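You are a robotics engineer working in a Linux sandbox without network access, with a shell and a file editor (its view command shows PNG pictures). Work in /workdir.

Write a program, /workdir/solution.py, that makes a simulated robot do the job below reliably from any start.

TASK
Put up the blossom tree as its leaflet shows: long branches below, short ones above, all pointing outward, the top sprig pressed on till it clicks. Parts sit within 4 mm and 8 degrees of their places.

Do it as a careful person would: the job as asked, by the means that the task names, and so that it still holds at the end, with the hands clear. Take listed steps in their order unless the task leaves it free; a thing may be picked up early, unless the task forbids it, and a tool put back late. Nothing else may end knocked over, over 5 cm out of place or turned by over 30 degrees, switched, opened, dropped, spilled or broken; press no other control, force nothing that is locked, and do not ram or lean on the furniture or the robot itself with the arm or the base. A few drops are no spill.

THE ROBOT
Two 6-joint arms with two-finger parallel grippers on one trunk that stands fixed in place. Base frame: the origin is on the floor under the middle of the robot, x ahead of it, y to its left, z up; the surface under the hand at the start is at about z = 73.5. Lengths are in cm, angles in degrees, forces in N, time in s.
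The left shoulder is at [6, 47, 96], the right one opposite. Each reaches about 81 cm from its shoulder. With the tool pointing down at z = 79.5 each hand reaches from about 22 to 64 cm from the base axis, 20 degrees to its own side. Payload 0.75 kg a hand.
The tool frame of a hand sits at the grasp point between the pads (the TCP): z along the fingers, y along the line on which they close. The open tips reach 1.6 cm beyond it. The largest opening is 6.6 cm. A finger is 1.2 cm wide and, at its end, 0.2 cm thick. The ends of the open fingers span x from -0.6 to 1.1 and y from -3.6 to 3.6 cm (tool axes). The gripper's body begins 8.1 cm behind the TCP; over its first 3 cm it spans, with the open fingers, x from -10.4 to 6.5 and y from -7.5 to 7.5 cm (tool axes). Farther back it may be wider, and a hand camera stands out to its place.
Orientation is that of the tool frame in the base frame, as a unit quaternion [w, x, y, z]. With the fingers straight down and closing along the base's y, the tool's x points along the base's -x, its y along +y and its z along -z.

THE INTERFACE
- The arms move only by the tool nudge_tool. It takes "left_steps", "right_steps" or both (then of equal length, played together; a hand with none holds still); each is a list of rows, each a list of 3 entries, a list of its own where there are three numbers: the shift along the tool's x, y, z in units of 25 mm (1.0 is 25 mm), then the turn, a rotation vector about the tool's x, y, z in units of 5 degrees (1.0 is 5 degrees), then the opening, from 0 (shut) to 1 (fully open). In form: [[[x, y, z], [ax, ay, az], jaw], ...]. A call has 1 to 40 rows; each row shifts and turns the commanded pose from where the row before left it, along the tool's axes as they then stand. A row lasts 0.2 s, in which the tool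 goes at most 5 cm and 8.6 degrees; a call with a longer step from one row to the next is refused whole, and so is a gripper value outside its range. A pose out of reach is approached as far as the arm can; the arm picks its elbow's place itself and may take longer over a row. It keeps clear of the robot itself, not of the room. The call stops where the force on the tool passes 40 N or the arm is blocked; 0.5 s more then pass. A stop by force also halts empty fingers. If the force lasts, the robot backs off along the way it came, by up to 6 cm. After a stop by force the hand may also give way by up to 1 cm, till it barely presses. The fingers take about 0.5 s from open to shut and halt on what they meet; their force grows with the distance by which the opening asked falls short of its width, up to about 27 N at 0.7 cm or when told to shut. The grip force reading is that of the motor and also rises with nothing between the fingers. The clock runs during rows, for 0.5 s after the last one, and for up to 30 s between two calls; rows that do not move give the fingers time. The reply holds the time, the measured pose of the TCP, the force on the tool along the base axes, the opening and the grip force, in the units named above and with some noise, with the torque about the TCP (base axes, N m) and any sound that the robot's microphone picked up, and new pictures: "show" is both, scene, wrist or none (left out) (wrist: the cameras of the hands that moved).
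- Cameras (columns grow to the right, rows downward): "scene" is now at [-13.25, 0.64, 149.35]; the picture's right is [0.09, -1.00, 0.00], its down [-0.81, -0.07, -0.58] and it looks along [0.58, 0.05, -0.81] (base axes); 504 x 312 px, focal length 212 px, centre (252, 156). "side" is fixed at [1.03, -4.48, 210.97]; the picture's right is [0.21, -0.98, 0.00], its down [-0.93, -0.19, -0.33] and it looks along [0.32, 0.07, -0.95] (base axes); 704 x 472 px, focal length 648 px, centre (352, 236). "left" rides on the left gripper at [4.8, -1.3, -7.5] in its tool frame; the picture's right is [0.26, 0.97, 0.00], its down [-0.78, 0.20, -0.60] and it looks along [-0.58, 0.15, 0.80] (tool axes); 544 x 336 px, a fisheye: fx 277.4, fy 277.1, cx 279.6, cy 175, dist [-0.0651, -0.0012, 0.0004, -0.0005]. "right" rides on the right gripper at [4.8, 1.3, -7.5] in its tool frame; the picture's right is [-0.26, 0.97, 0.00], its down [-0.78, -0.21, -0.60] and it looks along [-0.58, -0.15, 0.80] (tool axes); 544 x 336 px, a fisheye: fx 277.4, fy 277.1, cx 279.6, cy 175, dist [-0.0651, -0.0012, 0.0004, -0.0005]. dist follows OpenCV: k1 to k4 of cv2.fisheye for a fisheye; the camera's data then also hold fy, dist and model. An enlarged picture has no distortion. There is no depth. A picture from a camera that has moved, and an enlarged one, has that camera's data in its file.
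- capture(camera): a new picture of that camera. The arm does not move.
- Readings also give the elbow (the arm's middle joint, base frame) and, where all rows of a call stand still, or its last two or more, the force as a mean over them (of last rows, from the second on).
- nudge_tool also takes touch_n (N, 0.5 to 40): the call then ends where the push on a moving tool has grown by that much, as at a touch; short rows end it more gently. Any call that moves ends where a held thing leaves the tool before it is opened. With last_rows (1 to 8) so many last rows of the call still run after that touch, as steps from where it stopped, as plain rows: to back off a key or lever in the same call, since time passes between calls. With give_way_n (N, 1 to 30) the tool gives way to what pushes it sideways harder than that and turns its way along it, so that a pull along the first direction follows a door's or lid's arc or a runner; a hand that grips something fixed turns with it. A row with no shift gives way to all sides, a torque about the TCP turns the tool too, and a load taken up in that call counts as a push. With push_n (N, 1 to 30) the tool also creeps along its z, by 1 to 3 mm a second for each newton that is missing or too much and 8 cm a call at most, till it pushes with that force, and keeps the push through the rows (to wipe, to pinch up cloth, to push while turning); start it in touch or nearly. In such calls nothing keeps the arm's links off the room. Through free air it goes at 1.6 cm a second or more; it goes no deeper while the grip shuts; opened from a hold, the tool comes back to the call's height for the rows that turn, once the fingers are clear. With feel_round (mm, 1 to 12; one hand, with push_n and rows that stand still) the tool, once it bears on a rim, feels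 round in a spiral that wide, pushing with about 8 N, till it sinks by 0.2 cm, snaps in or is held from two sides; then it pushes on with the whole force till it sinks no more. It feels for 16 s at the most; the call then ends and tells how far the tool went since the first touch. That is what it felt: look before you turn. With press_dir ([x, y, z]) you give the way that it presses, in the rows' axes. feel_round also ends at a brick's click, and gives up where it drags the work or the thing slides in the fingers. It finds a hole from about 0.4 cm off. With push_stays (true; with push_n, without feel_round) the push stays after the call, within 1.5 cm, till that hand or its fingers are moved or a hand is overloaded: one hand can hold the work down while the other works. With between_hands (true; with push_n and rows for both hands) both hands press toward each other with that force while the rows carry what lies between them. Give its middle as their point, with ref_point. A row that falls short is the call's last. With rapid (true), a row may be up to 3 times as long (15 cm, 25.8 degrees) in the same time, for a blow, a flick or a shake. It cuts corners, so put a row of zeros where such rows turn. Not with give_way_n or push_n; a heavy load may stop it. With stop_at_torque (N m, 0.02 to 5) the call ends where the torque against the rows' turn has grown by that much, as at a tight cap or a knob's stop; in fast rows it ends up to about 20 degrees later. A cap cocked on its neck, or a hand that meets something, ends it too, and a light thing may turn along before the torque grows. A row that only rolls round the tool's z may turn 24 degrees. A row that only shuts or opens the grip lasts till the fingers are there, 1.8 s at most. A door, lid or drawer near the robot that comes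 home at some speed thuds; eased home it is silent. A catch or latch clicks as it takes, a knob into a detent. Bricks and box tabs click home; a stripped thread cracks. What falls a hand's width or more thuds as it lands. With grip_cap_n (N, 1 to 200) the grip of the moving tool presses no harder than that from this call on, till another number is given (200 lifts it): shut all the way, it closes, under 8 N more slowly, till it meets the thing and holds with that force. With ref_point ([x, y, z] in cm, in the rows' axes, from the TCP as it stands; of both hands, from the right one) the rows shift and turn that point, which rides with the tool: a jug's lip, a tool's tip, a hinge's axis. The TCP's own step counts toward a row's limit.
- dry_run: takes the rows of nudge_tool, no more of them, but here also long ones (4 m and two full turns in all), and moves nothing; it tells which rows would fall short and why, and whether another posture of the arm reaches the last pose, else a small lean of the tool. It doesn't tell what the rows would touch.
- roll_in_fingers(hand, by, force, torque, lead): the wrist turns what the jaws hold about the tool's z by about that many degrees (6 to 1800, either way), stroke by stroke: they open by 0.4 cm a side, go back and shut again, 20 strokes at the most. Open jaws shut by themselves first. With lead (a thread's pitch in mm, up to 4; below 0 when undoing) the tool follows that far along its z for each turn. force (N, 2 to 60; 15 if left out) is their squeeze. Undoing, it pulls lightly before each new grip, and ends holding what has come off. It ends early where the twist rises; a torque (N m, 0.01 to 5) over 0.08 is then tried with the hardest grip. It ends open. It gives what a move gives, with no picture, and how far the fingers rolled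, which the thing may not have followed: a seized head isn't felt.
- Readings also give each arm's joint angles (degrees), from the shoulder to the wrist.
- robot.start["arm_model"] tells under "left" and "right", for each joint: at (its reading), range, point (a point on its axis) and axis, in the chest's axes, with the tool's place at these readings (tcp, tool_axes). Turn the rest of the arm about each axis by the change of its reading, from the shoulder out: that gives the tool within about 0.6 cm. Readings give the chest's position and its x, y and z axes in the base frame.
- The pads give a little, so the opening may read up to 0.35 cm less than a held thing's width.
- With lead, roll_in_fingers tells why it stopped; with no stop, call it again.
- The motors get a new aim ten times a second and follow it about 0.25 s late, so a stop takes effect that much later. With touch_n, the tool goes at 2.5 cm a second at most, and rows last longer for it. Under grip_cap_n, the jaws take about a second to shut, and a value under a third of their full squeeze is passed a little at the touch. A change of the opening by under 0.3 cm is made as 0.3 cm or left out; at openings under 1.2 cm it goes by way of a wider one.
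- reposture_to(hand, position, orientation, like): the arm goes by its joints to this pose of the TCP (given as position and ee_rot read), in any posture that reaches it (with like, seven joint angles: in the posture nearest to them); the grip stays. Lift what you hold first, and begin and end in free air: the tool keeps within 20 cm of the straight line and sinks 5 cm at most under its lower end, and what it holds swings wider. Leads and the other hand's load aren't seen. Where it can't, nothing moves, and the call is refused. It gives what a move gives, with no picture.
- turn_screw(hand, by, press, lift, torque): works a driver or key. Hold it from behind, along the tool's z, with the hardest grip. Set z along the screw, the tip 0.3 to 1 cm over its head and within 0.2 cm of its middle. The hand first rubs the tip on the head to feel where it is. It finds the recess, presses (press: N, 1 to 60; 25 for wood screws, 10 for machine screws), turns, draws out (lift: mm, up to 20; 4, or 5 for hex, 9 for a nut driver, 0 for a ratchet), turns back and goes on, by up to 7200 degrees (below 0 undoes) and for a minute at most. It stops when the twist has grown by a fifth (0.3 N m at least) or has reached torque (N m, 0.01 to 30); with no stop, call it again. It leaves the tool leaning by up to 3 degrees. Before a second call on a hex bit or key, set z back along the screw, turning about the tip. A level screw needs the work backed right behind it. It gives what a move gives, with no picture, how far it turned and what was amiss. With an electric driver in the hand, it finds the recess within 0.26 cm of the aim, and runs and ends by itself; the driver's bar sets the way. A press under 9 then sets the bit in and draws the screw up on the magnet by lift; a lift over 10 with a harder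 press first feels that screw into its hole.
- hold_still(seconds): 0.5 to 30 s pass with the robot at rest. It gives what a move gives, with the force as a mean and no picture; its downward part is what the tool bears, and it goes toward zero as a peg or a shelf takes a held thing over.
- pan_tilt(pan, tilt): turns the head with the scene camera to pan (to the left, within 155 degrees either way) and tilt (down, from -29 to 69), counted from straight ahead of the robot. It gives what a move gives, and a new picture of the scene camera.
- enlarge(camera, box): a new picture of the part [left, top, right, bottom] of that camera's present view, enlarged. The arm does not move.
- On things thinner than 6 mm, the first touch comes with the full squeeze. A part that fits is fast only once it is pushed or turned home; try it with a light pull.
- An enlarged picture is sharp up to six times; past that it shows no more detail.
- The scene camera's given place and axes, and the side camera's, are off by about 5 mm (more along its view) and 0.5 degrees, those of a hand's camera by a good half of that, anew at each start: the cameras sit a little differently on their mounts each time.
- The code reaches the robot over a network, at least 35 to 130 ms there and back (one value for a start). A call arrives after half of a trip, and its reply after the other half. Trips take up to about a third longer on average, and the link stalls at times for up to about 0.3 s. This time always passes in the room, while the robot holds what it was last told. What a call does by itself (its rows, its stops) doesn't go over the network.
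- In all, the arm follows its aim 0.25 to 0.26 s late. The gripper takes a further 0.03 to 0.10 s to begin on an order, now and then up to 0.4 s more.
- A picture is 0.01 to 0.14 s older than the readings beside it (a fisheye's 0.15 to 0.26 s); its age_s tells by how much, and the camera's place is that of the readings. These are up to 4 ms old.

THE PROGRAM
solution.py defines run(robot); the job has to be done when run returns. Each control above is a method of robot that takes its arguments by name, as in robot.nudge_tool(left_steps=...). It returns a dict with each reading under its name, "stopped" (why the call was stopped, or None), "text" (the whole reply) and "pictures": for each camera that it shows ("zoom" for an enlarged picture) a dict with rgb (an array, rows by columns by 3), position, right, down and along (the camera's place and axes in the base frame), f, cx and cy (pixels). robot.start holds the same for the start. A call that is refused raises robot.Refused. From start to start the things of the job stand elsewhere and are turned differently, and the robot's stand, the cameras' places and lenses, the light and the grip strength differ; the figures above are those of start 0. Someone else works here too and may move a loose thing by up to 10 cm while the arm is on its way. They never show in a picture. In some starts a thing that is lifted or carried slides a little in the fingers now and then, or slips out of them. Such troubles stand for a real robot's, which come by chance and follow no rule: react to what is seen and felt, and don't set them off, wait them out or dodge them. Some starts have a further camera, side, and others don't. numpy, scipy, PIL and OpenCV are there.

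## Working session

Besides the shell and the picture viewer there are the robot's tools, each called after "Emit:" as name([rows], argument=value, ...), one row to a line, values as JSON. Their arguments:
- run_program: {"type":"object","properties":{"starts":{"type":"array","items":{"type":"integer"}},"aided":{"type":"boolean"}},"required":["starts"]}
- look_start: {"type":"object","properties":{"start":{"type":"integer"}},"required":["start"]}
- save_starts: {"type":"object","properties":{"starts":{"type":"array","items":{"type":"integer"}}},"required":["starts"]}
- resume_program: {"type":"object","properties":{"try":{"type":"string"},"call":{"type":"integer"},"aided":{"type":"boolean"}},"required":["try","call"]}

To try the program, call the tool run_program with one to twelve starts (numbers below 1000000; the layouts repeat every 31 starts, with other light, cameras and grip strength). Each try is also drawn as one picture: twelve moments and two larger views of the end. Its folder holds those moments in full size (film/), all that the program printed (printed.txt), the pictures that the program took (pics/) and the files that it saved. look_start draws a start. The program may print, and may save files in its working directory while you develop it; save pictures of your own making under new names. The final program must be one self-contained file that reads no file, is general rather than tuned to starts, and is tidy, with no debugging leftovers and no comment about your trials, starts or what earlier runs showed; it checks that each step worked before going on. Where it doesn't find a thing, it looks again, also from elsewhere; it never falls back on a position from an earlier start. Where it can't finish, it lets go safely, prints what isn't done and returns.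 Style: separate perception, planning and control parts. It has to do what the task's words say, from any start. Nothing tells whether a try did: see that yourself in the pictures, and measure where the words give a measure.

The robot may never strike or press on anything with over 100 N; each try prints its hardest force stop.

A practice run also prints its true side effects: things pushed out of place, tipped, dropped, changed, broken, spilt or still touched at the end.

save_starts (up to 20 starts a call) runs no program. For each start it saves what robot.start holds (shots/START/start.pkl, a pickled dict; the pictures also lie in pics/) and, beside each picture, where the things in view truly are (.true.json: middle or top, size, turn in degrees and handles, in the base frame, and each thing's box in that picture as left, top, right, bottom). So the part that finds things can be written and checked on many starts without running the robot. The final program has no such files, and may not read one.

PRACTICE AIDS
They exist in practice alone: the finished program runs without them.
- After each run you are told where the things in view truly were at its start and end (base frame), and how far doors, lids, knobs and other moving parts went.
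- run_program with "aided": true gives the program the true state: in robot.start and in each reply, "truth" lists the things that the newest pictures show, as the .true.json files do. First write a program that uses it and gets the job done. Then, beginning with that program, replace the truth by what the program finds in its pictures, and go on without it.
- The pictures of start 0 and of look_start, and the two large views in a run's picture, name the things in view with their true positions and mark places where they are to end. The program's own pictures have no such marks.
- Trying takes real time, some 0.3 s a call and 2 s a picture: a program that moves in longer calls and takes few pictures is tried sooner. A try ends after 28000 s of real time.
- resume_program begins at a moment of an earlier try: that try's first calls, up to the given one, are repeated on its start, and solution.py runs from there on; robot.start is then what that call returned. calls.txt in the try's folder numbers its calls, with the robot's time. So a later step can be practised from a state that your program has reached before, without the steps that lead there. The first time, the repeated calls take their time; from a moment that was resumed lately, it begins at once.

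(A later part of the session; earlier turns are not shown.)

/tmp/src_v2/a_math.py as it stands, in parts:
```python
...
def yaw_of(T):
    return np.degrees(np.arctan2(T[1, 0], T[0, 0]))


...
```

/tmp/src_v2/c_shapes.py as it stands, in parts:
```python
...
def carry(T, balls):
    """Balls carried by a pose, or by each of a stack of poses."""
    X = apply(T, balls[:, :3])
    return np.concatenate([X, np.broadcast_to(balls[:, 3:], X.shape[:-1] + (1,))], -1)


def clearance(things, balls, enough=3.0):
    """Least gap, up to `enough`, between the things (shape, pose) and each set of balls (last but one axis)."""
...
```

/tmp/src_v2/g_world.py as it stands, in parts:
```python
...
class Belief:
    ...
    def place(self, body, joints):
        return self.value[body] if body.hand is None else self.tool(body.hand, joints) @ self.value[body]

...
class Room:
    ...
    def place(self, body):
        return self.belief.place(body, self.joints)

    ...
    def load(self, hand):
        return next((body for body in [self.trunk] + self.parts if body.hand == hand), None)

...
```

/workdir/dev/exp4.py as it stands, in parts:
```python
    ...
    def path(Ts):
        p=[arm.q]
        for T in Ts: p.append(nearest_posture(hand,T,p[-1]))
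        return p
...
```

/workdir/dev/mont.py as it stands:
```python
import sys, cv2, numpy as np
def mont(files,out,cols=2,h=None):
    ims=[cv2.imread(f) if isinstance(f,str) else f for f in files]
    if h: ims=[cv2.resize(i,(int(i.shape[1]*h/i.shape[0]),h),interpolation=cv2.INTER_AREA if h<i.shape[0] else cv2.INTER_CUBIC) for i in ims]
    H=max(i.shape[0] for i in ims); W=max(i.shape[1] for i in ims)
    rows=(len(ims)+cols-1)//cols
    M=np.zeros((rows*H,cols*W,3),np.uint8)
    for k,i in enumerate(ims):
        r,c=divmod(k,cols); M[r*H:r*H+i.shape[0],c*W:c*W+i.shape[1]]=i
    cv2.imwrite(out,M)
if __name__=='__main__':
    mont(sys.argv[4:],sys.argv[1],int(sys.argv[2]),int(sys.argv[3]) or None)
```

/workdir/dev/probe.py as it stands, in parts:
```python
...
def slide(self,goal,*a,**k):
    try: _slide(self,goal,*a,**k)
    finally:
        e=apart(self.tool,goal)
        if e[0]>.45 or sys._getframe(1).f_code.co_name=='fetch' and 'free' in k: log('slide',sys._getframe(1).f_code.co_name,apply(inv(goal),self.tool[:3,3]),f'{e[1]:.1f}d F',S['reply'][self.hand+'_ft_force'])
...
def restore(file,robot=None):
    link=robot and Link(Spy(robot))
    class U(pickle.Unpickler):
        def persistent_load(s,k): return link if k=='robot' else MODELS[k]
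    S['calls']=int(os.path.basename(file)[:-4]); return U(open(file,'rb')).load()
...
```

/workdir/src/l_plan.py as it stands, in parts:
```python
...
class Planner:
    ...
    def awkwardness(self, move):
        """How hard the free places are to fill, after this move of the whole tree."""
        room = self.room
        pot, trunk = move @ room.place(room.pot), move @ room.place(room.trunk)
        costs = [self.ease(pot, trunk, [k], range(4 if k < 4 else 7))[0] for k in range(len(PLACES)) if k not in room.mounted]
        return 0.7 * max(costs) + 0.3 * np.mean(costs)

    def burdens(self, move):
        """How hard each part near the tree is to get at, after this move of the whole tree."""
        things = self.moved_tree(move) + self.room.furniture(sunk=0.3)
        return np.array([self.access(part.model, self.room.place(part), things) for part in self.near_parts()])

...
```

```bash
cd /workdir && cat src/l_plan.py
```

```text
from k_control import *

HAND_OVER, DETOUR, NO_WAY, AWKWARD, BURIED = 3.0, 12.0, 36.0, 6.0, 9.0
LIFT, HOVER, MOST_SLIDES = 3.0, 1.2, 5


def strain(q, slack=0.0):
    """Drawback of working in these postures; infinite near a limit or with a straight wrist."""
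    margin = np.degrees(np.concatenate([np.minimum(q - JOINT_LOW, JOINT_HIGH - q), np.abs(q[..., 4:5]) - np.radians(5)], -1))
    cost = (1.5 * np.square(np.maximum(1 - margin / 18, 0)) + 2 * np.maximum(2.5 - margin, 0)).sum(-1)
    return np.where(margin.min(-1) < 2.5 - 2 * slack, np.inf, cost)


def action_costs(hand, now, things, tools, widths, slack=0.0):
    """For rows of tool poses to go through, with the fingers opened for a width: the drawback and the first posture."""
    q = np.moveaxis(inverse(hand, tools), -2, 1)
    cost = strain(q, slack).max(-1) + np.where(np.ptp(q, axis=2).max(-1) > 0.7, np.inf, travel(now, q[:, :, 0]) / 250)
    q, cost = q[np.arange(len(q)), cost.argmin(1)], cost.min(1)
    gap, least = np.ones(len(q)), 0.15 - 0.2 * slack
    for width in np.unique(widths):
        reach, balls = Reach(hand, things, width + PLAY), padded(width + PLAY)
        for moment in range(tools.shape[1]):
            rows = np.flatnonzero((widths == width) & (gap > least) & np.isfinite(cost))
            if len(rows):
                gap[rows] = np.minimum(gap[rows], clearance(things, carry(tools[rows, moment], balls), 1.0))
                if moment in (0, tools.shape[1] - 1):
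                    gap[rows] = np.minimum(gap[rows], reach.arm_gap(q[rows, moment], 1.5) - 0.3)
    return np.where(gap > least, cost + 2.5 * (1 - gap) ** 2 + 25 * np.maximum(0.15 - gap, 0), np.inf), q[:, 0]


def coming(tools):
    """The tool poses of a grasp: backed off, half way, lifted, and at the thing."""
    return np.stack([tools @ shift(z=-BACK), tools @ shift(z=-BACK / 2), shift(z=LIFT) @ tools, tools], 1)


def leaving(tools, high):
    """The tool poses of a release: that high over the place, half way, backed off, half way, and at the place."""
    return np.stack([shift(z=high) @ tools, shift(z=high / 2) @ tools, tools @ shift(z=-BACK), tools @ shift(z=-BACK / 2), tools], 1)


def tree(trunk, filled):
    """Shapes and poses of a trunk with these places filled."""
    return [(TRUNK.shape, trunk)] + [(PLACES[index][0].shape, trunk @ PLACES[index][1]) for index in filled]


class Pick(NamedTuple):
    cost: float
    body: Body = None
    hand: str = None
    grasp: Grasp = None
    posture: np.ndarray = None


class Planner:
    """Chooses parts, grasps, hand-overs and seats, each by the least drawback."""

    def __init__(self, room):
        self.room, self.misses, self.slides_left, self.slide = room, [], MOST_SLIDES, np.eye(4)

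    def scenery(self, *without):
        """All but the arms; the fingertips may brush the board."""
        return self.room.things(without) + self.room.furniture(sunk=0.3)

    def all_puts(self, model, things, seat):
        """The drawback of each firm grasp (columns) of each hand (rows) for setting a part on its seat."""
        grasps = grasps_for(model)
        tools, widths = leaving(seat @ grasps.tool[:grasps.firm], DEPTH[model.name] + HOVER), grasps.width[:grasps.firm]
        return np.array([action_costs(hand, self.room.posture(hand), things, tools, widths)[0] for hand in HANDS]) + grasps.cost[:grasps.firm]

    def ease(self, pot, trunk, places, filled):
        """The least drawback of filling each of these places of a tree that stands so."""
        things = [(POT.shape, pot)] + self.room.furniture()
        return np.array([min(self.all_puts(PLACES[index][0], things + tree(trunk, set(filled) - {index}), trunk @ PLACES[index][1]).min(), 9)
                         for index in places])

    def seats(self, model):
        """Where the next part of this kind may go: the drawback, and the pose in its host's frame."""
        room, pot = self.room, self.room.place(self.room.pot)
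        if model is TRUNK:
            costs = np.array([self.ease(pot, pot @ seat, range(4, 8), range(7)).sum() for seat in TRUNK_SEATS])
            return list(zip(0.5 * (costs - costs.min()), TRUNK_SEATS))
        if model is SPRIG:
            return [(0.0, PLACES[-1][1] @ turn(2, angle)) for angle in range(0, 360, 24)]
        free, trunk = [k for k, place in enumerate(PLACES) if place[0] is model and k not in room.mounted], room.place(room.trunk)
        loss = self.ease(pot, trunk, free, [*room.mounted, *free]) - self.ease(pot, trunk, free, room.mounted)
        return [(loss.max() - own, PLACES[k][1]) for own, k in zip(loss, free)]

    def outlook(self, model, seats, without):
        """The drawback still to come, with hand-overs, once a hand (rows) has a part with a firm grasp (columns)."""
        grasps, things, host = grasps_for(model), self.scenery(*without), self.room.place(self.room.host(model))
        ahead = np.min([drawback + self.all_puts(model, things, host @ seat) for drawback, seat in seats], 0)
        for _ in range(3):
            ahead = np.minimum(ahead, HAND_OVER + 0.5 * grasps.cost[:grasps.firm] + (grasps.pairs + ahead[::-1, None]).min(-1))
        return ahead

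    def pick_costs(self, model, T, things, slack=1.0):
        """The drawback, and the first posture, of each grasp (columns) of each hand (rows) for a part that lies so."""
        grasps = grasps_for(model)
        cost, q = zip(*(action_costs(hand, self.room.posture(hand), things, coming(T @ grasps.tool), grasps.width, slack) for hand in HANDS))
        return np.array(cost) + 0.3 * grasps.cost, np.array(q)

    def best_pick(self, bodies, ahead=None, slack=1.0):
        """The best way to take one of the bodies; a grasp with no way onward serves to lay it down anew."""
        picks = [Pick(np.inf)]
        for body in bodies:
            grasps, T, things = grasps_for(body.model), self.room.place(body), self.scenery(body)
            cost, q = self.pick_costs(body.model, T, things, slack)
            cost[:, :grasps.firm] += 2 * DETOUR if ahead is None else np.minimum(ahead, 2 * DETOUR)
            cost[:, grasps.firm:] += 2 * DETOUR
            cost += self.room.plugged(body) * 0.8 * np.linalg.norm(grasps.point[:, :2], axis=1)
            cost += 4 * (clearance(self.room.things([body]), carry(shift(z=LIFT) @ T, body.model.shape.balls)) < -0.3)
            cost += RANDOM.uniform(1, 3, cost.shape) * sum(norm(spot - self.room.middle(body)) < 3 for spot in self.misses)
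            side, k = np.unravel_index(cost.argmin(), cost.shape)
            picks.append(Pick(cost[side, k], body, HANDS[side], grasps.each[k], q[side, k]))
        return min(picks, key=lambda pick: pick.cost)

    def firm_pick(self, body):
        pick = self.best_pick([body], 0.0)
        if not pick.body or pick.grasp.rough:
            raise Setback(f"the {body.model.name} can't be got at")
        return pick

    def grown(self, model):
        """The tree as it will stand once all parts of this kind are on it."""
        room = self.room
        trunk = room.place(room.trunk) if room.planted else room.place(room.pot) @ TRUNK_SEATS[0]
        return tree(trunk, range({TRUNK: 0, LONG: 4}.get(model, 7)))

    def access(self, model, T, things, ahead=0.0):
        """The least drawback of a grasp on a part that lies so among these things."""
        costs, firm = self.pick_costs(model, T, things)[0], grasps_for(model).firm
        return min((costs[:, :firm] + ahead).min(), costs[:, firm:].min(initial=NO_WAY) + np.min(ahead) + DETOUR, NO_WAY)

    def near_parts(self):
        room = self.room
        return [part for part in room.loose() if part.sure and norm((room.middle(part) - room.middle(room.pot))[:2]) < 28]

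    def endangered(self, model):
        """The loose parts that will be hard to get at once all parts of this kind are on the tree."""
        room, grown, near = self.room, self.grown(model), self.near_parts()
        losses = [np.ptp([self.access(part.model, room.place(part), self.scenery(part) + more) for more in ([], grown)]) for part in near]
        return [near[k] for k in np.argsort(losses)[::-1] if losses[k] > 2.5]

    def next_pick(self):
        """What to take next, and whether it is only to be moved aside."""
        room, model = self.room, self.room.due()
        if room.planted and (pick := self.plan_slide()):
            return pick, True
        due = [room.trunk] if model is TRUNK else [part for part in room.loose() if part.sure and part.model is model]
        endangered = self.endangered(model)
        urgent = [part for part in endangered if part in due][:1]
        for part in endangered:
            if part not in urgent and (pick := self.best_pick([part])).body:
                return pick, True
        ahead = self.outlook(model, self.seats(model), due * (model is TRUNK))
        for bodies in (urgent, due):
            if (pick := self.best_pick(bodies, ahead)).body:
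                return pick, False
        for body in due:
            for part in room.loose():
                if part is not body and part.sure and self.hinders(part, body) and (pick := self.best_pick([part])).body:
                    return pick, True
        return self.best_pick(due, ahead, slack=1.5 + 0.5 * RANDOM.random()), False

    def hinders(self, part, body):
        return np.isfinite(self.pick_costs(body.model, self.room.place(body), self.scenery(body, part))[0]).any()

    def moved_tree(self, move):
        return [(shape, move @ T) for shape, T in self.room.things(self.room.parts)]

    def awkwardness(self, move):
        """How hard the free places are to fill, after this move of the whole tree."""
        room = self.room
        pot, trunk = move @ room.place(room.pot), move @ room.place(room.trunk)
        costs = [self.ease(pot, trunk, [k], range(4 if k < 4 else 7))[0] for k in range(len(PLACES)) if k not in room.mounted]
        return 0.7 * max(costs) + 0.3 * np.mean(costs)

    def burdens(self, move):
        """How hard each part near the tree is to get at, after this move of the whole tree."""
        things = self.moved_tree(move) + self.room.furniture(sunk=0.3)
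        return np.array([self.access(part.model, self.room.place(part), things) for part in self.near_parts()])

    def slides(self):
        """The moves of the whole tree that keep it on the board and off the holders: drawback, move, and the parts it would strike."""
        room = self.room
        pot, board = room.place(room.pot), room.place(room.board)
        balls = np.concatenate([carry(T, shape.balls) for shape, T in self.moved_tree(np.eye(4))])

        def clear(gaps):
            return (gaps >= np.minimum(gaps[0] + np.linspace(-0.1, 0.6, len(gaps)), 0.6)).all()

        for far, heading, yaw in grid((4.4, 8), range(60, 301, 30), (-20, 0, 20)):
            step = np.r_[spin(2, np.radians(heading)) @ [far, 0, 0], 0, 0, np.radians(yaw)]
            moves = np.array([moved(np.eye(4), t * step, pot[:3, 3]) for t in np.linspace(0, 1, 7)])
            swept, inside = carry(moves, balls), (BOARD_HALF - np.abs((inv(board) @ moves @ pot)[:, :2, 3])).min(1)
            if clear(clearance(room.furniture()[2:], swept)) and inside.min() > min(inside[0] - 0.5, 6):
                struck = [part for part in room.loose() if not clear(clearance([(part.model.shape, room.place(part))], swept))]
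                yield 0.25 * far + 0.01 * abs(yaw), moves[-1], struck

    def plan_slide(self):
        """If the tree stands too far off, or buries a part: a pick of its trunk to slide it by, or of a part in the way of that."""
        room, self.slide, options = self.room, np.eye(4), []
        now, burdens, near = self.awkwardness(self.slide), self.burdens(self.slide), self.near_parts()
        buried = burdens == NO_WAY
        if not self.slides_left or now < AWKWARD and not buried.any():
            return None
        for drawback, move, struck in self.slides():
            relief, after = now - self.awkwardness(move), self.burdens(move)
            hindering = struck + [part for part, loss in zip(near, after - burdens) if loss > 2.5 and part not in struck]
            gain = (relief if now >= AWKWARD else min(relief, 0)) + BURIED * (after[buried] < NO_WAY).sum() - drawback - 0.7 * len(hindering)
            if gain > 0 and not any(part in struck for part, lost in zip(near, buried) if lost):
                options.append((-gain, move, hindering))
        trunk, grasps = room.place(room.trunk), grasps_for(TRUNK)
        cost, q = self.pick_costs(TRUNK, trunk, self.scenery(room.trunk))
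        for _, move, hindering in sorted(options, key=lambda option: option[0]):
            things = [thing for thing in self.moved_tree(move) if thing[0] is not TRUNK.shape] + room.furniture()
            total = cost + self.pick_costs(TRUNK, move @ trunk, things)[0] + 0.5 * grasps.point[:, 2]
            side, k = np.unravel_index(total.argmin(), total.shape)
            pick = self.best_pick(hindering) if hindering else Pick(total[side, k], room.trunk, HANDS[side], grasps.each[k], q[side, k])
            if np.isfinite(total[side, k]) and pick.body:
                self.slide = move
                return pick
        return None

    def best_put(self, body, seats):
        """For a part as it is held: the drawback, the seat, and the posture over it."""
        room, (drawbacks, poses) = self.room, map(np.array, zip(*seats))
        tools = room.place(room.host(body.model)) @ poses @ inv(room.belief.value[body])
        cost, q = action_costs(body.hand, room.posture(body.hand), self.scenery(body), leaving(tools, DEPTH[body.model.name] + HOVER),
                               np.full(len(seats), body.grasp.width), slack=1.0)
        cost += drawbacks + body.failures * RANDOM.uniform(0, 3, len(cost))
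        return cost.min(), poses[cost.argmin()], q[cost.argmin()]

    def takes(self, body, ahead):
        """The drawback of each firm grasp with which the other hand could take the part over."""
        grasps, hold = grasps_for(body.model), inv(self.room.belief.value[body])
        onward = ahead[HANDS.index(OTHER[body.hand])]
        cost = HAND_OVER + grasps.beside(hold, body.grasp.width, np.isfinite(onward) & grasps.apart_from(apply(hold, [0, 0, 0.9]))) + onward
        return cost + body.failures * RANDOM.uniform(0, 1.5, len(cost))

    def meeting(self, body, grasp):
        """Postures, over the board and low, in which one hand offers the part and the other comes up to it."""
        room, giver, taker = self.room, body.hand, OTHER[body.hand]
        board, things, T = room.place(room.board), self.scenery(body), np.tile(all_turns(), (4, 1, 1))
        spots = RANDOM.uniform([-30, -24, 9], [0, 24, 36], (len(T), 3))
        T[:, :3, 3] = apply(board, spots) - apply(T, [body.model.shape.middle])[:, 0]
        giving, taking = T @ inv(room.belief.value[body]), T @ grasp.tool
        cost = 0.05 * spots[:, 2] + 0.12 * np.maximum(-22 - spots[:, 0], 0)
        for hand, tools in ((giver, giving), (taker, taking)):
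            q = inverse(hand, tools)
            cost = cost + (strain(q) + travel(room.posture(hand), q) / 150).min(1)
        order = np.argsort(cost)[:min(800, np.isfinite(cost).sum())]
        order = order[clearance(things, carry(T[order], body.model.shape.balls)) > SAFE_GAP + 0.5] if len(order) else order
        if not len(order):
            return None
        backed = [np.stack([tools[order] @ shift(z=-back) for back in backs], 1) for tools, backs in ((giving, (0, BACK)), (taking, (BACK, 0)))]
        (give, offered), (take, poised) = (action_costs(hand, room.posture(hand), things, tools, np.full(len(order), width))
                                           for hand, tools, width in zip((giver, taker), backed, (body.grasp.width, grasp.width)))
        total = cost[order] + give + take
        for k in np.argsort(total)[:min(20, np.isfinite(total).sum())]:
            gaps = [Reach(hand, things + [(arm_shape(OTHER[hand], other), np.eye(4))], 2).gap(q)
                    for hand, q, other in ((giver, offered[k], poised[k]), (taker, poised[k], offered[k]))]
            if min(gaps) > 1.5:
                return offered[k], poised[k]
        return None

    def open_spots(self, body):
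        """Ways to lay a held part flat on the board, clear of the rest: drawbacks, its poses, and the postures over them."""
        room, model, hand = self.room, body.model, body.hand
        balls = carry(all_turns(), model.shape.balls)
        lowest = (balls[..., 2] - balls[..., 3]).min(-1)
        weight = np.average(balls[..., 2], -1, model.shape.balls[:, 3] ** 2) - lowest
        turns = RANDOM.integers(len(weight), size=12000)
        T, cost = all_turns()[turns], 3 * (weight - weight.min())[turns]
        T[:, :2, 3] = RANDOM.uniform([-28, -25], [8, 25], (len(T), 2)) - apply(T, [model.shape.middle])[:, 0, :2]
        T[:, 2, 3] = 0.1 - lowest[turns]
        on_board = (np.abs(apply(T, model.shape.balls[:, :3])[..., :2]) < np.array(BOARD_HALF) - 1.5).all((1, 2))
        T, others = room.place(room.board) @ T, room.things([body]) + room.furniture()[2:]
        cost += np.where(on_board, 0, np.inf) + strain(inverse(hand, T @ inv(room.belief.value[body]))).min(1)
        if room.known(room.pot):
            pot = apply(self.slide, room.middle(room.pot))
            cost += 0.4 * np.maximum(22 - np.linalg.norm(apply(T, [model.shape.middle])[:, 0, :2] - pot[:2], axis=1), 0)
        T, cost = T[np.argsort(cost)[:1500]], np.sort(cost)[:1500]
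        gap = clearance(others, carry(T, model.shape.balls))
        action, q = action_costs(hand, room.posture(hand), self.scenery(body), leaving(T @ inv(room.belief.value[body]), LIFT),
                                 np.full(len(T), body.grasp.width), slack=0.5)
        cost += action + np.where(gap > 0.7, 3 - gap, np.inf)
        if not np.isfinite(cost).any():
            raise Setback(f"there is no room to lay the {model.name} down")
        return cost, T, q

    def waiting_place(self, body):
        """A posture over an open spot, if possible where the other hand's camera can come."""
        cost, T, q = self.open_spots(body)
        return q[(cost + 0.1 * np.abs(T[:, 1, 3]) + RANDOM.uniform(0, 2, len(cost))).argmin()]

    def resting_place(self, body):
        """The posture over an open spot from which the part is easily taken on its way again."""
        room, model, (cost, T, q) = self.room, body.model, self.open_spots(body)
        if not (room.known(room.pot) and room.known(room.trunk)):
            return q[cost.argmin()]
        ahead = self.outlook(model, self.seats(model), [body]) if model is room.due() else 0.0
        things = self.scenery(body) + [(shape, self.slide @ T) for shape, T in self.grown(SPRIG) if model is not TRUNK]
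        tried = np.argsort(cost + RANDOM.uniform(0, 5, len(cost)))[:min(30, np.isfinite(cost).sum())]
        return q[min(tried, key=lambda k: cost[k] + self.access(model, T[k], things, ahead))]
```

```bash
cd /workdir && o=runs/025_start3/ov; dev/py dev/mont.py /tmp/m1.jpg 2 400 $o/0472_*.jpg $o/0479_*.jpg $o/0484_*.jpg $o/0510_*.jpg $o/0519_*.jpg $o/0524_*.jpg $o/0533_*.jpg $o/0539_*.jpg $o/0210_*.jpg  $o/0563_*.jpg
```

```text
(no output)
```

View /tmp/m1.jpg

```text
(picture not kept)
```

```bash
cd /workdir && cat src/f_vision.py; grep -n "def squeezed" -A12 src/d_models.py; grep -n "def gripper" -B3 -A22 src/c_shapes.py
```

```text
from e_kit import *

# For each paint, with the board at BOARD_TINT: mean and spread of lightness ln(G), warmth ln(R/B) and hue ln(RB/GG),
# then the slopes of warmth on lightness, of hue on lightness and of hue on warmth.
BOARD_TINT = np.array([0.23, -0.37, 4.75])
COLOURS = {
    "bark": (4.08, 0.74, -0.07, 0.27, 0.07, 0.03, -0.14, -0.0, -0.16),
    "peg": (4.49, 0.2, -0.04, 0.24, 0.07, 0.024, -0.19, -0.0, -0.09),
    "bloom": (4.44, 1.72, -1.16, 0.41, 0.19, 0.182, 0.03, -0.15, -0.71),
    "socket": (4.47, 0.42, -0.98, 0.42, 0.15, 0.151, -0.13, 0.04, -0.07),
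    "moss": (4.52, 0.55, -0.87, 0.23, 0.12, 0.124, 0.02, -0.05, -0.16),
    "glaze": (4.09, -0.27, 0.24, 0.24, 0.21, 0.045, 0.08, -0.1, -0.15),
    "holder": (4.38, 0.76, -0.14, 0.36, 0.08, 0.034, -0.21, 0.01, -0.23),
    "board": (4.75, 0.6, -0.14, 0.21, 0.05, 0.022, -0.07, -0.03, -0.11),
    "table": (4.03, 0.81, 0.1, 0.23, 0.14, 0.032, -0.39, -0.01, -0.17),
    "finger": (3.52, 0.28, -0.01, 0.37, 0.15, 0.054, -0.18, -0.04, -0.15),
    "paper": (5.19, 0.17, -0.05, 0.22, 0.06, 0.023, -0.1, -0.0, -0.22),
    "hole": (2.3, 0.6, -0.1, 0.35, 0.5, 0.3, 0, 0, 0),
}
LOOK_ALIKES = {"bark": [("holder", 0.25), ("table", 0.15)], "socket": [("moss", 0.5)], "moss": [("socket", 0.5)], "glaze": [("peg", 0.5), ("paper", 0.5)],
               "peg": [("paper", 0.4)]}
CLOSE_ENOUGH, EDGE_SPACING = 0.045, 3.0


def sample(image, uv):
    uv = uv.astype(np.float32, copy=False)
    return cv2.remap(image, uv[..., 0], uv[..., 1], cv2.INTER_LINEAR, borderMode=cv2.BORDER_REPLICATE)


def tints(rgb):
    L = np.log(rgb.astype(np.float32) + 4)
    return np.stack([L[..., 0] - L[..., 1], L[..., 2] - L[..., 1], L[..., 1]], -1)


def board_tint(rgb):
    """The colour of the board in a picture, or None if it shows little of it."""
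    t = tints(cv2.blur(rgb, (5, 5))[::4, ::4]).reshape(-1, 3)
    hue = t[:, 0] + t[:, 1]
    board = (hue < -0.04) & (hue > -0.3) & (t[:, 0] > 0.04) & (t[:, 1] < -0.18) & (t[:, 2] > 4.1)
    return np.median(t[board], 0) if board.mean() > 0.2 else None


class View:
    """A pinhole picture, with the chance of each paint at each pixel."""

    def __init__(self, picture, camera, tint, distance, joints, openings):
        self.camera, self.joints, self.openings = camera, joints, openings
        self.f, self.centre = picture["f"], np.array([picture["cx"], picture["cy"]]) - 0.5
        self.given = frame(picture["position"], picture["along"], picture["right"])
        self.size, self.scale = np.array(picture["rgb"].shape[1::-1]), self.f / distance
        self.smooth = cv2.GaussianBlur(picture["rgb"].astype(np.float32), (0, 0), 0.8)
        self.shrink = min(0.75, 14 / self.scale)
        small = cv2.resize(self.smooth, None, fx=self.shrink, fy=self.shrink, interpolation=cv2.INTER_AREA)
        r, b, light = np.moveaxis(tints(small) - (tint - BOARD_TINT).astype(np.float32), -1, 0)
        features = light, np.minimum(r - b, 1.8), cv2.GaussianBlur(np.maximum(r + b, -1.3), (0, 0), 0.5)
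        chance = {}
        for paint, numbers in COLOURS.items():
            mean, sigma, slope = np.reshape(numbers, (3, 3)).astype(np.float32)
            light, warmth, hue = (x - m for x, m in zip(features, mean))
            miss = sum((x / s) ** 2 for x, s in zip((light, warmth - slope[0] * light, hue - slope[1] * light - slope[2] * warmth), sigma))
            chance[paint] = (1 + miss / 8) ** -5.5 / sigma.prod()
        total = sum(chance.values())
        self.chance = np.array([(chance[paint] + sum(share * chance[twin] for twin, share in LOOK_ALIKES.get(paint, ()))) / total for paint in PAINTS])
        self.uncover()

    def pixel(self, X):
        return self.centre + self.f * X[..., :2] / np.maximum(X[..., 2:], 1)

    def holds(self, uv, margin=3):
        return ((uv > margin) & (uv < self.size - 1 - margin)).all(-1)

    def layer(self, paint):
        return self.chance[PAINTS.index(paint)]

    def blurred(self, image, cm):
        return cv2.GaussianBlur(image, (0, 0), cm * self.scale * self.shrink)

    def read(self, stack, layer, uv):
        """Values from a stack of maps, each point from its own layer."""
        spot = np.clip((uv + 0.5) * np.float32(self.shrink) - 0.5, 0, np.array(stack.shape[:0:-1], np.float32) - 1)
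        spot[..., 1] += layer * stack.shape[1]
        return sample(stack.reshape(-1, stack.shape[2]), spot)

    def depth(self, things, camera, swell=0.0):
        """A rough map of the distance to the things (shape, pose)."""
        depth = np.full(self.chance.shape[1:], 999, np.float32)
        balls = np.concatenate([np.zeros((0, 4))] + [carry(inv(camera) @ T, shape.balls) for shape, T in things])
        balls = balls[balls[:, 2] > balls[:, 3] + 3]
        balls = balls[np.argsort(-balls[:, 2])]
        spots = np.round((self.pixel(balls[:, :3]) + 0.5) * self.shrink - 0.5).astype(int)
        for spot, (_, _, z, radius) in zip(spots.tolist(), balls):
            cv2.circle(depth, spot, int(max(radius + swell, 0) * self.f / z * self.shrink), z, -1)
        return depth

    def screen(self, things, camera):
        """A test of which points, in the camera's frame, lie behind or inside the things."""
        depth = self.depth(things, camera, -0.05)[None]

        def hides(Y):
            inside = clearance(things, np.c_[apply(camera, Y), np.zeros(len(Y))][:, None], 0.0) < -0.15
            return inside | (self.read(depth, 0, self.pixel(Y)[None])[0] < Y[:, 2] - 0.3)
        return hides

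    def uncover(self):
        self.covered, self.maps = np.zeros(self.chance.shape[1:], bool), {}

    def cover(self, things, camera, nearer_than=900, swell=0.25):
        """Take the pixels of things already known out of the search."""
        self.covered, self.maps = self.covered | (self.depth(things, camera, swell) < nearer_than), {}

    def evidence(self, blur):
        """Maps of how well each pixel suits a point of each paint of the kit, then a point beside that paint."""
        if blur not in self.maps:
            hidden = self.layer("finger") + 0.6 * self.layer("bloom") + 0.6 * self.layer("hole")
            stack = np.concatenate([np.minimum(2 * self.chance[:KIT_PAINTS] - 1 + hidden, 1), -self.chance[:KIT_PAINTS]])
            stack[PAINTS.index("peg")] += 0.7 * self.layer("holder")
            stack[:, self.covered] = 0
            for image in stack:
                image[...] = self.blurred(image, blur)
            stack[:, [0, -1]] = stack[:, :, [0, -1]] = 0
            self.maps[blur] = stack
        return self.maps[blur]

    def edges(self, model, T, reach, hides=None):
        """Seek the model's outline near where the pose T puts it: points, edge pixels, normals, found, and not hidden."""
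        X, along, outward, paint = model.outline(inv(T)[:3, 3], EDGE_SPACING / self.scale)
        Y = apply(T, X)
        uv = self.pixel(Y)
        keep = self.holds(uv, 5) & (Y[:, 2] > 3)
        if hides and keep.any():
            keep &= ~hides(Y)
        X, along, outward, paint, uv = X[keep], along[keep], outward[keep], paint[keep, None], uv[keep]
        if not len(X):
            return X, uv, uv, keep[:0], keep[:0]
        tangent = unit(self.pixel(apply(T, X + 0.01 * along)) - uv)
        normal = tangent[:, ::-1] * [-1, 1]
        out = np.sign(((self.pixel(apply(T, X + 0.01 * outward)) - uv) * normal).sum(1))
        normal *= np.where(out < 0, -1, 1)[:, None]
        reach = round(max(2, reach * self.scale))
        s = np.arange(-reach - 1, reach + 1.01, 0.5)
        spots = uv[:, None] + normal[:, None] * s[:, None]
        profile = sum(sample(self.smooth, spots + k * tangent[:, None]) for k in (-1.5, 0, 1.5)) / 3
        slope = (profile[:, 2:] - profile[:, :-2]) / (profile.mean((1, 2))[:, None, None] + 10)
        grey = slope.mean(2)
        strength = np.sqrt(grey ** 2 + 4 * ((slope - grey[..., None]) ** 2).sum(2))
        a, b, c, s, spots = strength[:, :-2], strength[:, 1:-1], strength[:, 2:], s[2:-2], spots[:, 2:-2]
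        beside = [spots + k * normal[:, None] * max(2.0, 0.1 * self.scale) for k in (-1, 1)]
        inner, outer = (self.read(self.chance, paint, at) for at in beside)
        suits = np.where(out[:, None] == 0, np.minimum(inner, outer), inner * (1 - 0.5 * outer))
        suits = np.where(paint == PAINTS.index("hole"), grey[:, 1:-1] > 0, suits)
        finger, bloom = (np.maximum(*(self.read(self.chance, PAINTS.index(name), at) for at in beside)) for name in ("finger", "bloom"))
        hidden = (finger > 0.5) & (inner < 0.5) | (bloom > 0.5)
        score = ((b > a) & (b >= c) & (b > 0.025) & ~hidden) * np.minimum(b, 0.15) * (0.15 + suits) * np.exp(-(s / reach) ** 2)
        i, k = np.arange(len(X)), score.argmax(1)
        offset = s[k] + 0.25 * np.clip((a - c)[i, k] / np.minimum((a - 2 * b + c)[i, k], -1e-9), -2, 2)
        return X, uv + normal * offset[:, None], normal, (score[i, k] > 0) & (suits[i, k] > 0.08), ~hidden[:, len(s) // 2]


def edge_terms(view, camera, T, model, marks, reach):
    """Normal equations for the thing's pose from the edge points found; and the lengths (cm) matched and open to view."""
    X, edge, normal, found, open_ = marks
    Y = apply(inv(camera) @ T, X)
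    miss = ((view.pixel(Y) - edge) * normal).sum(1) * Y[:, 2] / view.f
    slope = np.c_[normal, -(normal * Y[:, :2]).sum(1) / Y[:, 2]] @ camera[:3, :3].T
    J = np.c_[slope, np.cross((X - model.shape.middle) @ T[:3, :3].T, slope)]
    length, blur = EDGE_SPACING / view.scale, 1 / view.scale
    weight = found * length / (0.02 ** 2 + (0.3 * blur) ** 2) / (1 + (miss / max(0.4 * reach, 0.8 * blur)) ** 2) ** 2
    matched = found & open_ & (np.abs(miss) < max(CLOSE_ENOUGH, 0.8 * blur))
    return (J.T * weight) @ J, (J.T * weight) @ miss, length * np.array([matched.sum(), open_.sum()])


def snap(model, shots, T, screens, reaches=(0.45, 0.3, 0.2, 0.12, 0.08)):
    """Pull a pose onto the edges in the shots (view, camera pose); also gives the lengths matched and open to view."""
    tether, total = np.diag(spread(0.2, 5) ** -2), np.zeros(6)
    for reach in reaches:
        marks = [view.edges(model, inv(camera) @ T, reach, hides) for (view, camera), hides in zip(shots, screens)]
        for _ in range(2):
            H, g, lengths = map(sum, zip(*(edge_terms(view, camera, T, model, m, reach) for (view, camera), m in zip(shots, marks))))
            step = -np.linalg.solve(H + tether, g + tether @ total)
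            T, total = moved(T, step, apply(T, model.shape.middle)), total + step
    return T, lengths / len(shots)


def agreement(model, shots, T, blur, paint=None):
    """How well (cm2) the colours in the shots, or just one, suit the model at each pose of a stack."""
    points, layers, weights = model.looks
    total = np.zeros(len(T))
    for view, camera in shots:
        for first in range(0, len(T), 2000):
            M = (inv(camera) @ T[first:first + 2000]).astype(np.float32)
            toward = -(apply(M, [model.shape.middle]) @ M[:, :3, :3])[:, 0]
            side = (toward @ model.SIDES.T).argmax(1)
            X = points[side] @ np.swapaxes(M[:, :3, :3], 1, 2) + M[:, None, :3, 3]
            uv = view.centre.astype(np.float32) + np.float32(view.f) * X[..., :2] / np.maximum(X[..., 2:], 1)
            counted = True if paint is None else layers[side] == PAINTS.index(paint)
            total[first:first + 2000] += (view.read(view.evidence(blur), layers[side], uv) * counted).sum(1) * weights[side]
    return total / len(shots)


def jiggle(T, about, steps):
    """Each pose shifted and turned, about a point of the thing, by its row of steps."""
    out, pivot = T.copy(), apply(T, [about])[:, 0]
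    out[:, :3, :3] = rot(steps[:, 3:]) @ T[:, :3, :3]
    out[:, :3, 3] = pivot + steps[:, :3] - out[:, :3, :3] @ about
    return out


def distinct(model, T, score, count, gap):
    """The best poses that differ from each other."""
    order = np.argsort(-score)[:40 * count]
    marks = apply(T[order], model.shape.middle + 4 * np.eye(3) - 1).reshape(len(order), -1)
    kept, open_ = [], np.ones(len(order), bool)
    while open_.any() and len(kept) < count:
        kept.append(open_.argmax())
        open_ &= np.abs(marks - marks[kept[-1]]).max(1) > gap
    return order[kept]


def climb(model, shots, T, prior, stride=spread(0.5, 9), keep=24):
    """From a stack of guesses to the few poses, best first, that the colours and the prior like most."""
    score = agreement(model, shots, T, 0.4) + prior(T)
    for size, blur, count in ((1, 0.4, keep), (0.7, 0.4, keep), (0.5, 0.15, keep // 2), (0.3, 0.15, keep // 3), (0.2, 0.15, 5), (0.12, 0.15, 4)):
        T = T[distinct(model, T, score, count, 1.2)]
        for _ in range(2):
            steps = RANDOM.normal(size=(len(T), 40, 6)) * stride * size
            steps[:, 0] = 0
            tried = jiggle(np.repeat(T, 40, 0), model.shape.middle, steps.reshape(-1, 6))
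            scores = (agreement(model, shots, tried, blur) + prior(tried)).reshape(len(T), 40)
            T, score = tried.reshape(-1, 40, 4, 4)[np.arange(len(T)), scores.argmax(1)], scores.max(1)
    order = distinct(model, T, score, 4, 1.2)
    return T[order], score[order]


@lru_cache(maxsize=None)
def all_turns():
    """Orientations about 14 degrees apart."""
    poles = np.array([frame(np.zeros(3), z, [0.6, 0.7, 0.1]) for z in sphere_points(200)])
    return (poles[:, None] @ np.array([turn(2, a) for a in np.arange(0, 360, 15)])).reshape(-1, 4, 4)


def patches(shots, paint, X, size, count):
    """The points, among X, round which the shots show most of a paint."""
    share = np.ones(len(X))
    for view, camera in shots:
        uv = view.pixel(apply(inv(camera), X))
        dense = view.blurred(np.where(view.covered, np.float32(0.06), view.layer(paint) + 0.1 * view.layer("finger")), size)
        value = np.concatenate([view.read(dense[None], 0, part[None])[0] for part in np.array_split(uv, 1 + len(X) // 30000)])
        share *= np.where(view.holds(uv), value, 0.08)
    share, found = share ** (1 / len(shots)), []
    while len(found) < count and share.max() > 0.14:
        found.append(X[share.argmax()])
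        share[np.linalg.norm((X - found[-1]) * [1, 1, 0.6], axis=1) < 2.4 * size] = 0
    return found
87:    def squeezed(self, direction, ratio):
88-        """The model as it looks when a grip has narrowed it."""
89-        S, twin = np.eye(3) - (1 - ratio) * np.outer(direction, direction), copy(self)
90-        twin.ends, twin.beside, twin.planes = self.ends @ S, self.beside @ pose(np.linalg.inv(S)), self.planes @ pose(np.linalg.inv(S))
91-        twin.looks = (self.looks[0] @ S.astype(np.float32), *self.looks[1:])
92-        return twin
93-
94-    def outline(self, eye, spacing):
95-        """Points on the edges that an eye sees: place, direction, outward side (zero on a crease) and paint."""
96-        front = self.beside @ np.r_[eye, 1] > 0
97-        rim = front[:, 0] != front[:, 1]
98-        edges = np.flatnonzero(rim | (front.all(1) & self.creased))
99-        lengths = np.linalg.norm(self.ends[edges, 1] - self.ends[edges, 0], axis=1)
87-
88-
89-@lru_cache(maxsize=None)
90:def gripper_shape(millimetres):
91-    """A hand in its tool frame, with the fingers that far apart."""
92-    pieces = [block([-0.1, 0, -8.4], [2.9, 7.6, 1.3], 0.8), block([-0.8, 0, -11.3], [3.0, 2.4, 2.0], 1.0),
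93-              block([-8.0, 0, -11.3], [3.0, 2.7, 2.5], 1.2), block([-4.0, 0, -13.0], [3.0, 2.0, 1.5], 1.4),
94-              rod([0, 0, -15.5], [0, 0, -20], 3.8), rod([5.0, -1.4, -8.1], [5.0, 1.4, -8.1], 1.4), rod([4.6, 0, -9.3], [2.0, 0, -11.0], 1.6)]
95-    for side in (-1, 1):
96-        for z in (1.5, 1.2, 0.85, 0.4, -0.15, -0.85, -1.7, -2.7, -3.9):
97-            back = 1.6 - z
98-            radius = 0.1 + back / 6.3
99-            y, x = side * (millimetres / 20 + radius + 0.05 * max(-z, 0)), 0.6 + 0.35 * back - radius
100-            pieces.append(rod([-x, y, z], [x, y, z], radius))
101-        pieces.append(block([0, side * (millimetres / 20 + 1.3), -6.0], [2.0, 1.3, 1.3], 1.1))
102-    return Shape(pieces)
103-
104-
105:def gripper(opening):
106-    return gripper_shape(int(round(10 * opening)))
107-
108-
109-def arm_balls(hand, q):
110-    """Balls along the upper arm and the forearm."""
111-    points = chain(hand, q)[2]
112-    shoulder, elbow, wrist = (points[..., i:i + 1, :] for i in (0, 2, 3))
113-    X = np.concatenate([shoulder + (elbow - shoulder) * np.linspace(0.4, 1, 4)[:, None],
114-                        elbow + (wrist - elbow) * np.linspace(0.15, 0.9, 7)[:, None]], -2)
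115-    return np.concatenate([X, np.broadcast_to(np.r_[[6.5] * 4, [4.0] * 7][:, None], X.shape[:-1] + (1,))], -1)
116-
117-
118-def arm_shape(hand, q):
119-    _, _, points = chain(hand, q)
120-    return Shape([rod(0.6 * points[0] + 0.4 * points[2], points[2], 6.5), rod(points[2], points[3], 4.0)])
```

```bash
cd /workdir && cat dev/p1.py; cat dev/exp4.py; cat dev/ed.py; ls dev
```

```text
# kinematic walk-through of the plan on the recorded starts
from vis import *
from l_plan import *
import os,pickle
def surveyed(s):
    f=f'/workdir/dev/room{s}.pkl'
    L,q=pickle.load(open(f,'rb')); R=Room(); R.joints=q; R.openings={h:6.6 for h in HANDS}
    for k,(n,T) in enumerate(L):
        b=[R.board,R.pot,R.trunk][k] if k<3 else Body({m.name:m for m in (LONG,SHORT,SPRIG)}[n]); b.sure=True
        if k>2: R.parts.append(b)
        R.belief.put(b,T,spread(.1,1))
    return R
def walk(R):
    P=Planner(R)
    for _ in range(20):
        m=R.due()
        if not m: break
        if m in R.missing() and not any(b.model is m for b in R.parts): print('  none',m.name); k=min(set(range(8))-set(R.mounted)); R.mounted[k]=PLACES[k][1]; continue
        t=time.time()
        pick,aside=P.next_pick(); b=pick.body
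        if aside and b is R.trunk:
            pk,mv=pick,P.slide; a=P.awkwardness(np.eye(4)); p0=R.place(R.pot)
            for b in (R.pot,R.trunk): R.belief.value[b]=mv@R.place(b)
            print(f'  slide {pk.hand} site {pk.grasp.site} {pk.cost:.1f} by',(R.place(R.pot)-p0)[:2,3],round(yaw_of(mv)),f'{a:.1f}->{P.awkwardness(np.eye(4)):.1f} {time.time()-t:.0f}s'); continue
        if not b: print('  no pick',m.name); R.parts.remove([b for b in R.parts if b.model is m][0]); continue
        txt=f'  {b.model.name} {R.middle(b).round()[:2]} tilt {tilt_of(R.place(b)):.0f} pick {pick.hand[0]}{pick.grasp.site}{"R"*pick.grasp.rough} {pick.cost:.1f} {"aside"*aside} ({time.time()-t:.0f}s)'
        b.hand,b.grasp=pick.hand,pick.grasp; R.belief.value[b]=inv(b.grasp.tool); cost=np.inf
        for _ in range(0 if aside else 4):
            seats=P.seats(m); cost,seat,q=(np.inf,0,0) if b.grasp.rough else P.best_put(b,seats); mt=None
            if cost>HAND_OVER:
                takes=P.takes(b,P.outlook(m,seats,[b]))
                for k in np.argsort(takes)[:6]:
                    g=grasps_for(m).each[k]
                    if takes[k]+.5<min(cost,24):
                        mt=P.meeting(b,g)
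                        if mt: break
                        txt+=' (no meeting)'
            if not mt: break
            b.hand,b.grasp=OTHER[b.hand],g; R.belief.value[b]=inv(g.tool); txt+=f' > {b.hand[0]}{g.site}'
        if np.isfinite(cost): T=R.place(R.host(m))@seat; txt+=f' put {cost:.1f}'
        else:
            try: q=P.resting_place(b)
            except Setback as e: print(txt,e); return
            T=shift(z=-LIFT)@forward(b.hand,q)@R.belief.value[b]; txt+=f' lay {apply(T,b.model.shape.middle).round()} tilt {tilt_of(T):.0f}'
        b.hand=None; R.belief.value[b]=T; R.clicked=True; R.book(); txt+=f' awk {P.awkwardness(np.eye(4)):.1f}' if m is TRUNK and R.planted else ''; print(txt,f'{time.time()-t:.0f}s',flush=True)
if __name__=='__main__':
  for s in map(int,sys.argv[2:]):
    R=surveyed(s); R.belief.value[R.pot]=shift(x=-float(sys.argv[1]))@R.place(R.pot)
    print('start',s,R.middle(R.pot)[:2],[round(norm(R.place(R.pot)[:2,3]-SHOULDER[h][:2])) for h in HANDS]); walk(R)
from probe import *
def run(robot):
    J=restore('/workdir/runs/021_start4/ck/277.pkl',robot); R,P=J.room,J.planner
    b=[p for p in R.parts if p.model is LONG][0]; g=grasps_for(LONG); hand='left'; arm=J.arms[hand]
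    cost,q=P.pick_costs(LONG,R.place(b),P.scenery(b)); cost,q=cost[0],q[0]
    def truth():
        J.eyes.enlarge('scene',[100,50,400,300]); return np.array(min((t for t in S['truth'] if 'long' in t['name']),key=lambda t:norm(np.array(t['centre'])-[68.4,12.1,78.8]))['centre'])
    def path(Ts):
        p=[arm.q]
        for T in Ts: p.append(nearest_posture(hand,T,p[-1]))
        return p
    ks=[k for k in np.argsort(cost[:g.firm])[:7] if np.isfinite(cost[k])]; home=truth()
    for k in ks:
        G=g.each[k]; print('site',G.site,'tool y',G.tool[:3,1],'z',G.tool[:3,2],'cost %.1f'%cost[k],np.degrees(q[k]).round())
        for cap,amp in ((8,1),(14,1)):
            try:
                arm.asked=G.width+PLAY; B0=R.place(b)
                J.go(hand,nearest_posture(hand,B0@G.tool@shift(z=-BACK),q[k]),arm.asked)
                J.eyes.track(J.picture([hand],b),{b:spread(.2,1.5)}); B0=R.place(b); goal=B0@G.tool
                arm.slide(goal@shift(z=-2.4)); arm.settle(goal@shift(z=-2.4),-goal[:3,2],apply(inv(G.tool),G.point),.2); arm.slide(goal,free=False,slack=.8)
                t0=truth(); w=arm.grip(0,cap)
                T0=arm.tool; txt=f'  {cap} w {w} d0 {t0-home}'
                radial=unit((T0[:3,3]-SHOULDER[hand])*[1,1,0])
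                def at(h,tilt=0,out=0): return pose(p=out*radial)@B0@shift(z=h-1)@turn(1,tilt)@shift(z=1)@inv(B0)@T0
                def wob(h0,h1):
                    ts=np.linspace(0,1,25)[1:]
                    arm.follow(path([at(h0+(h1-h0)*t,2+3*amp*np.sin(4*np.pi*t),.25*amp*np.sin(6*np.pi*t)) for t in ts]),rest=2,free=False)
                for h0,h1 in ((0,.7),(.7,1.2),(1.2,1.7)):
                    wob(h0,h1); d=truth()-t0
                    txt+=f' | {arm.tool[2,3]-T0[2,3]:.2f} {d[2]:.1f} F {np.round(S["reply"]["left_ft_force"]).astype(int)}'
                    if d[2]>.7: break
                wob(h1,-.3); 
                if truth()[2]-home[2]>.25: wob(-.3,-.9)
                J.let_go(hand,G); print(txt,'back',truth()-home)
                if norm(truth()-home)>2: return
            except Setback as e:
                print('  setback',e); J.let_go(hand,G)
import re
def sub(f,a,b,n=1):
    s=open(f).read(); assert s.count(a)>=1,(f,a); assert n==0 or s.count(a)==n,(f,a,s.count(a)); open(f,'w').write(s.replace(a,b))
def between(f,a,b,new):
    s=open(f).read(); i=s.index(a); j=s.index(b,i) if b else len(s); open(f,'w').write(s[:i]+new+s[j:])
P.json
__pycache__
armdata0.pkl
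balls.py
base.py
branch_fit.pkl
build.py
c1.py
c2.py
c3.py
c4.py
c5.py
cal1.py
cal2.py
cal3.py
cal4.py
carve.py
carve2.py
carved.pkl
colfit.py
collect1.py
colours.py
d1.py
d2.py
d3.py
d4.py
d5.py
data.py
e_kit_param.py
ed.py
exp1.py
exp2.py
exp3.py
exp4.py
feas.py
fit0.pkl
labels.pkl
labels2.pkl
lagstat.py
layouts.py
mont.py
obs_big.pkl
p1.py
p2.py
p3.py
p4.py
pfit.py
pfit2.py
pix.pkl
probe.py
py
rest.py
room10.pkl
room12.pkl
room13.pkl
room16.pkl
room17.pkl
room19.pkl
room4.pkl
s1.py
s2.py
s3.py
s4.py
s5.py
s6.py
s7.py
s8.py
shape0.py
trunk_fit.pkl
use.sh
v0.pkl
v0c.pkl
v1.pkl
vis.py
```

```bash
cd /workdir && cat > /tmp/t.py <<'E'
import sys; sys.path[:0]=['/workdir/dev','/workdir/src']
from probe import *
import pickle
st=pickle.load(open('/workdir/shots/3/start.pkl','rb')); print([j['range'] for j in st['arm_model']['left']['joints']] if 'joints' in st['arm_model']['left'] else st['arm_model']['left'])
for ck in (194,207,240,264,277):
    J=restore(f'/workdir/runs/025_start2/ck/{ck}.pkl'); R=J.room; B=inv(R.place(R.board)); P_=R.place(R.pot)
    print(ck,'pot on board',(B@P_)[:2,3],round(yaw_of(B@P_)),'last slide',(J.planner.slide@P_-P_)[:2,3],round(yaw_of(J.planner.slide)),'awk',round(J.planner.awkwardness(np.eye(4)),1),J.planner.burdens(np.eye(4)), 'gap to blocks',clearance([(BLOCKS,R.place(R.board))],carry(P_,POT.shape.balls)))
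E
dev/py /tmp/t.py; o=runs/025_start2/ov; dev/py dev/mont.py /tmp/m1.jpg 2 440 $o/0207_*.jpg $o/0264_parts.jpg $o/0242_*.jpg $o/0277_*.jpg
```

```text
{'at': [59.74, 10.1, 0.0, 73.3, 0.09, 97.81, 59.44], 'range': [[-175.0, 175.0], [-104.0, 70.0], [0.0, 0.0], [2.0, 178.0], [-175.0, 175.0], [-105.0, 126.0], [-175.0, 175.0]], 'point': [[6.0, 47.0, -4.8], [6.0, 47.0, 0.0], [6.0, 47.0, 0.0], [11.6, 37.39, 28.49], [21.61, 20.23, 30.79], [26.62, 11.65, 31.94], [26.5, 11.83, 21.47]], 'axis': [[0.0, 0.0, -1.0], [0.8638, 0.5038, 0.0], [0.0, 0.0, 0.0], [0.8638, 0.5038, 0.0], [-0.5005, 0.8581, -0.115], [0.8639, 0.5037, -0.0015], [0.0119, -0.0175, 0.9998]], 'slides': [False, False, False, False, False, False, False], 'tcp': [26.39, 12.0, 11.97], 'tool_axes': [[-0.9999, 0.0047, 0.0112], [0.0048, 0.9998, 0.0174], [-0.0111, 0.0174, -0.9998]]}Traceback (most recent call last):
  File "/tmp/t.py", line 6, in <module>
    J=restore(f'/workdir/runs/025_start2/ck/{ck}.pkl'); R=J.room; B=inv(R.place(R.board)); P_=R.place(R.pot)
  File "/workdir/dev/probe.py", line 142, in restore
    S['calls']=int(os.path.basename(file)[:-4]); return U(open(file,'rb')).load()
                                                          ~~~~^^^^^^^^^^^
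FileNotFoundError: [Errno 2] No such file or directory: '/workdir/runs/025_start2/ck/194.pkl'
```

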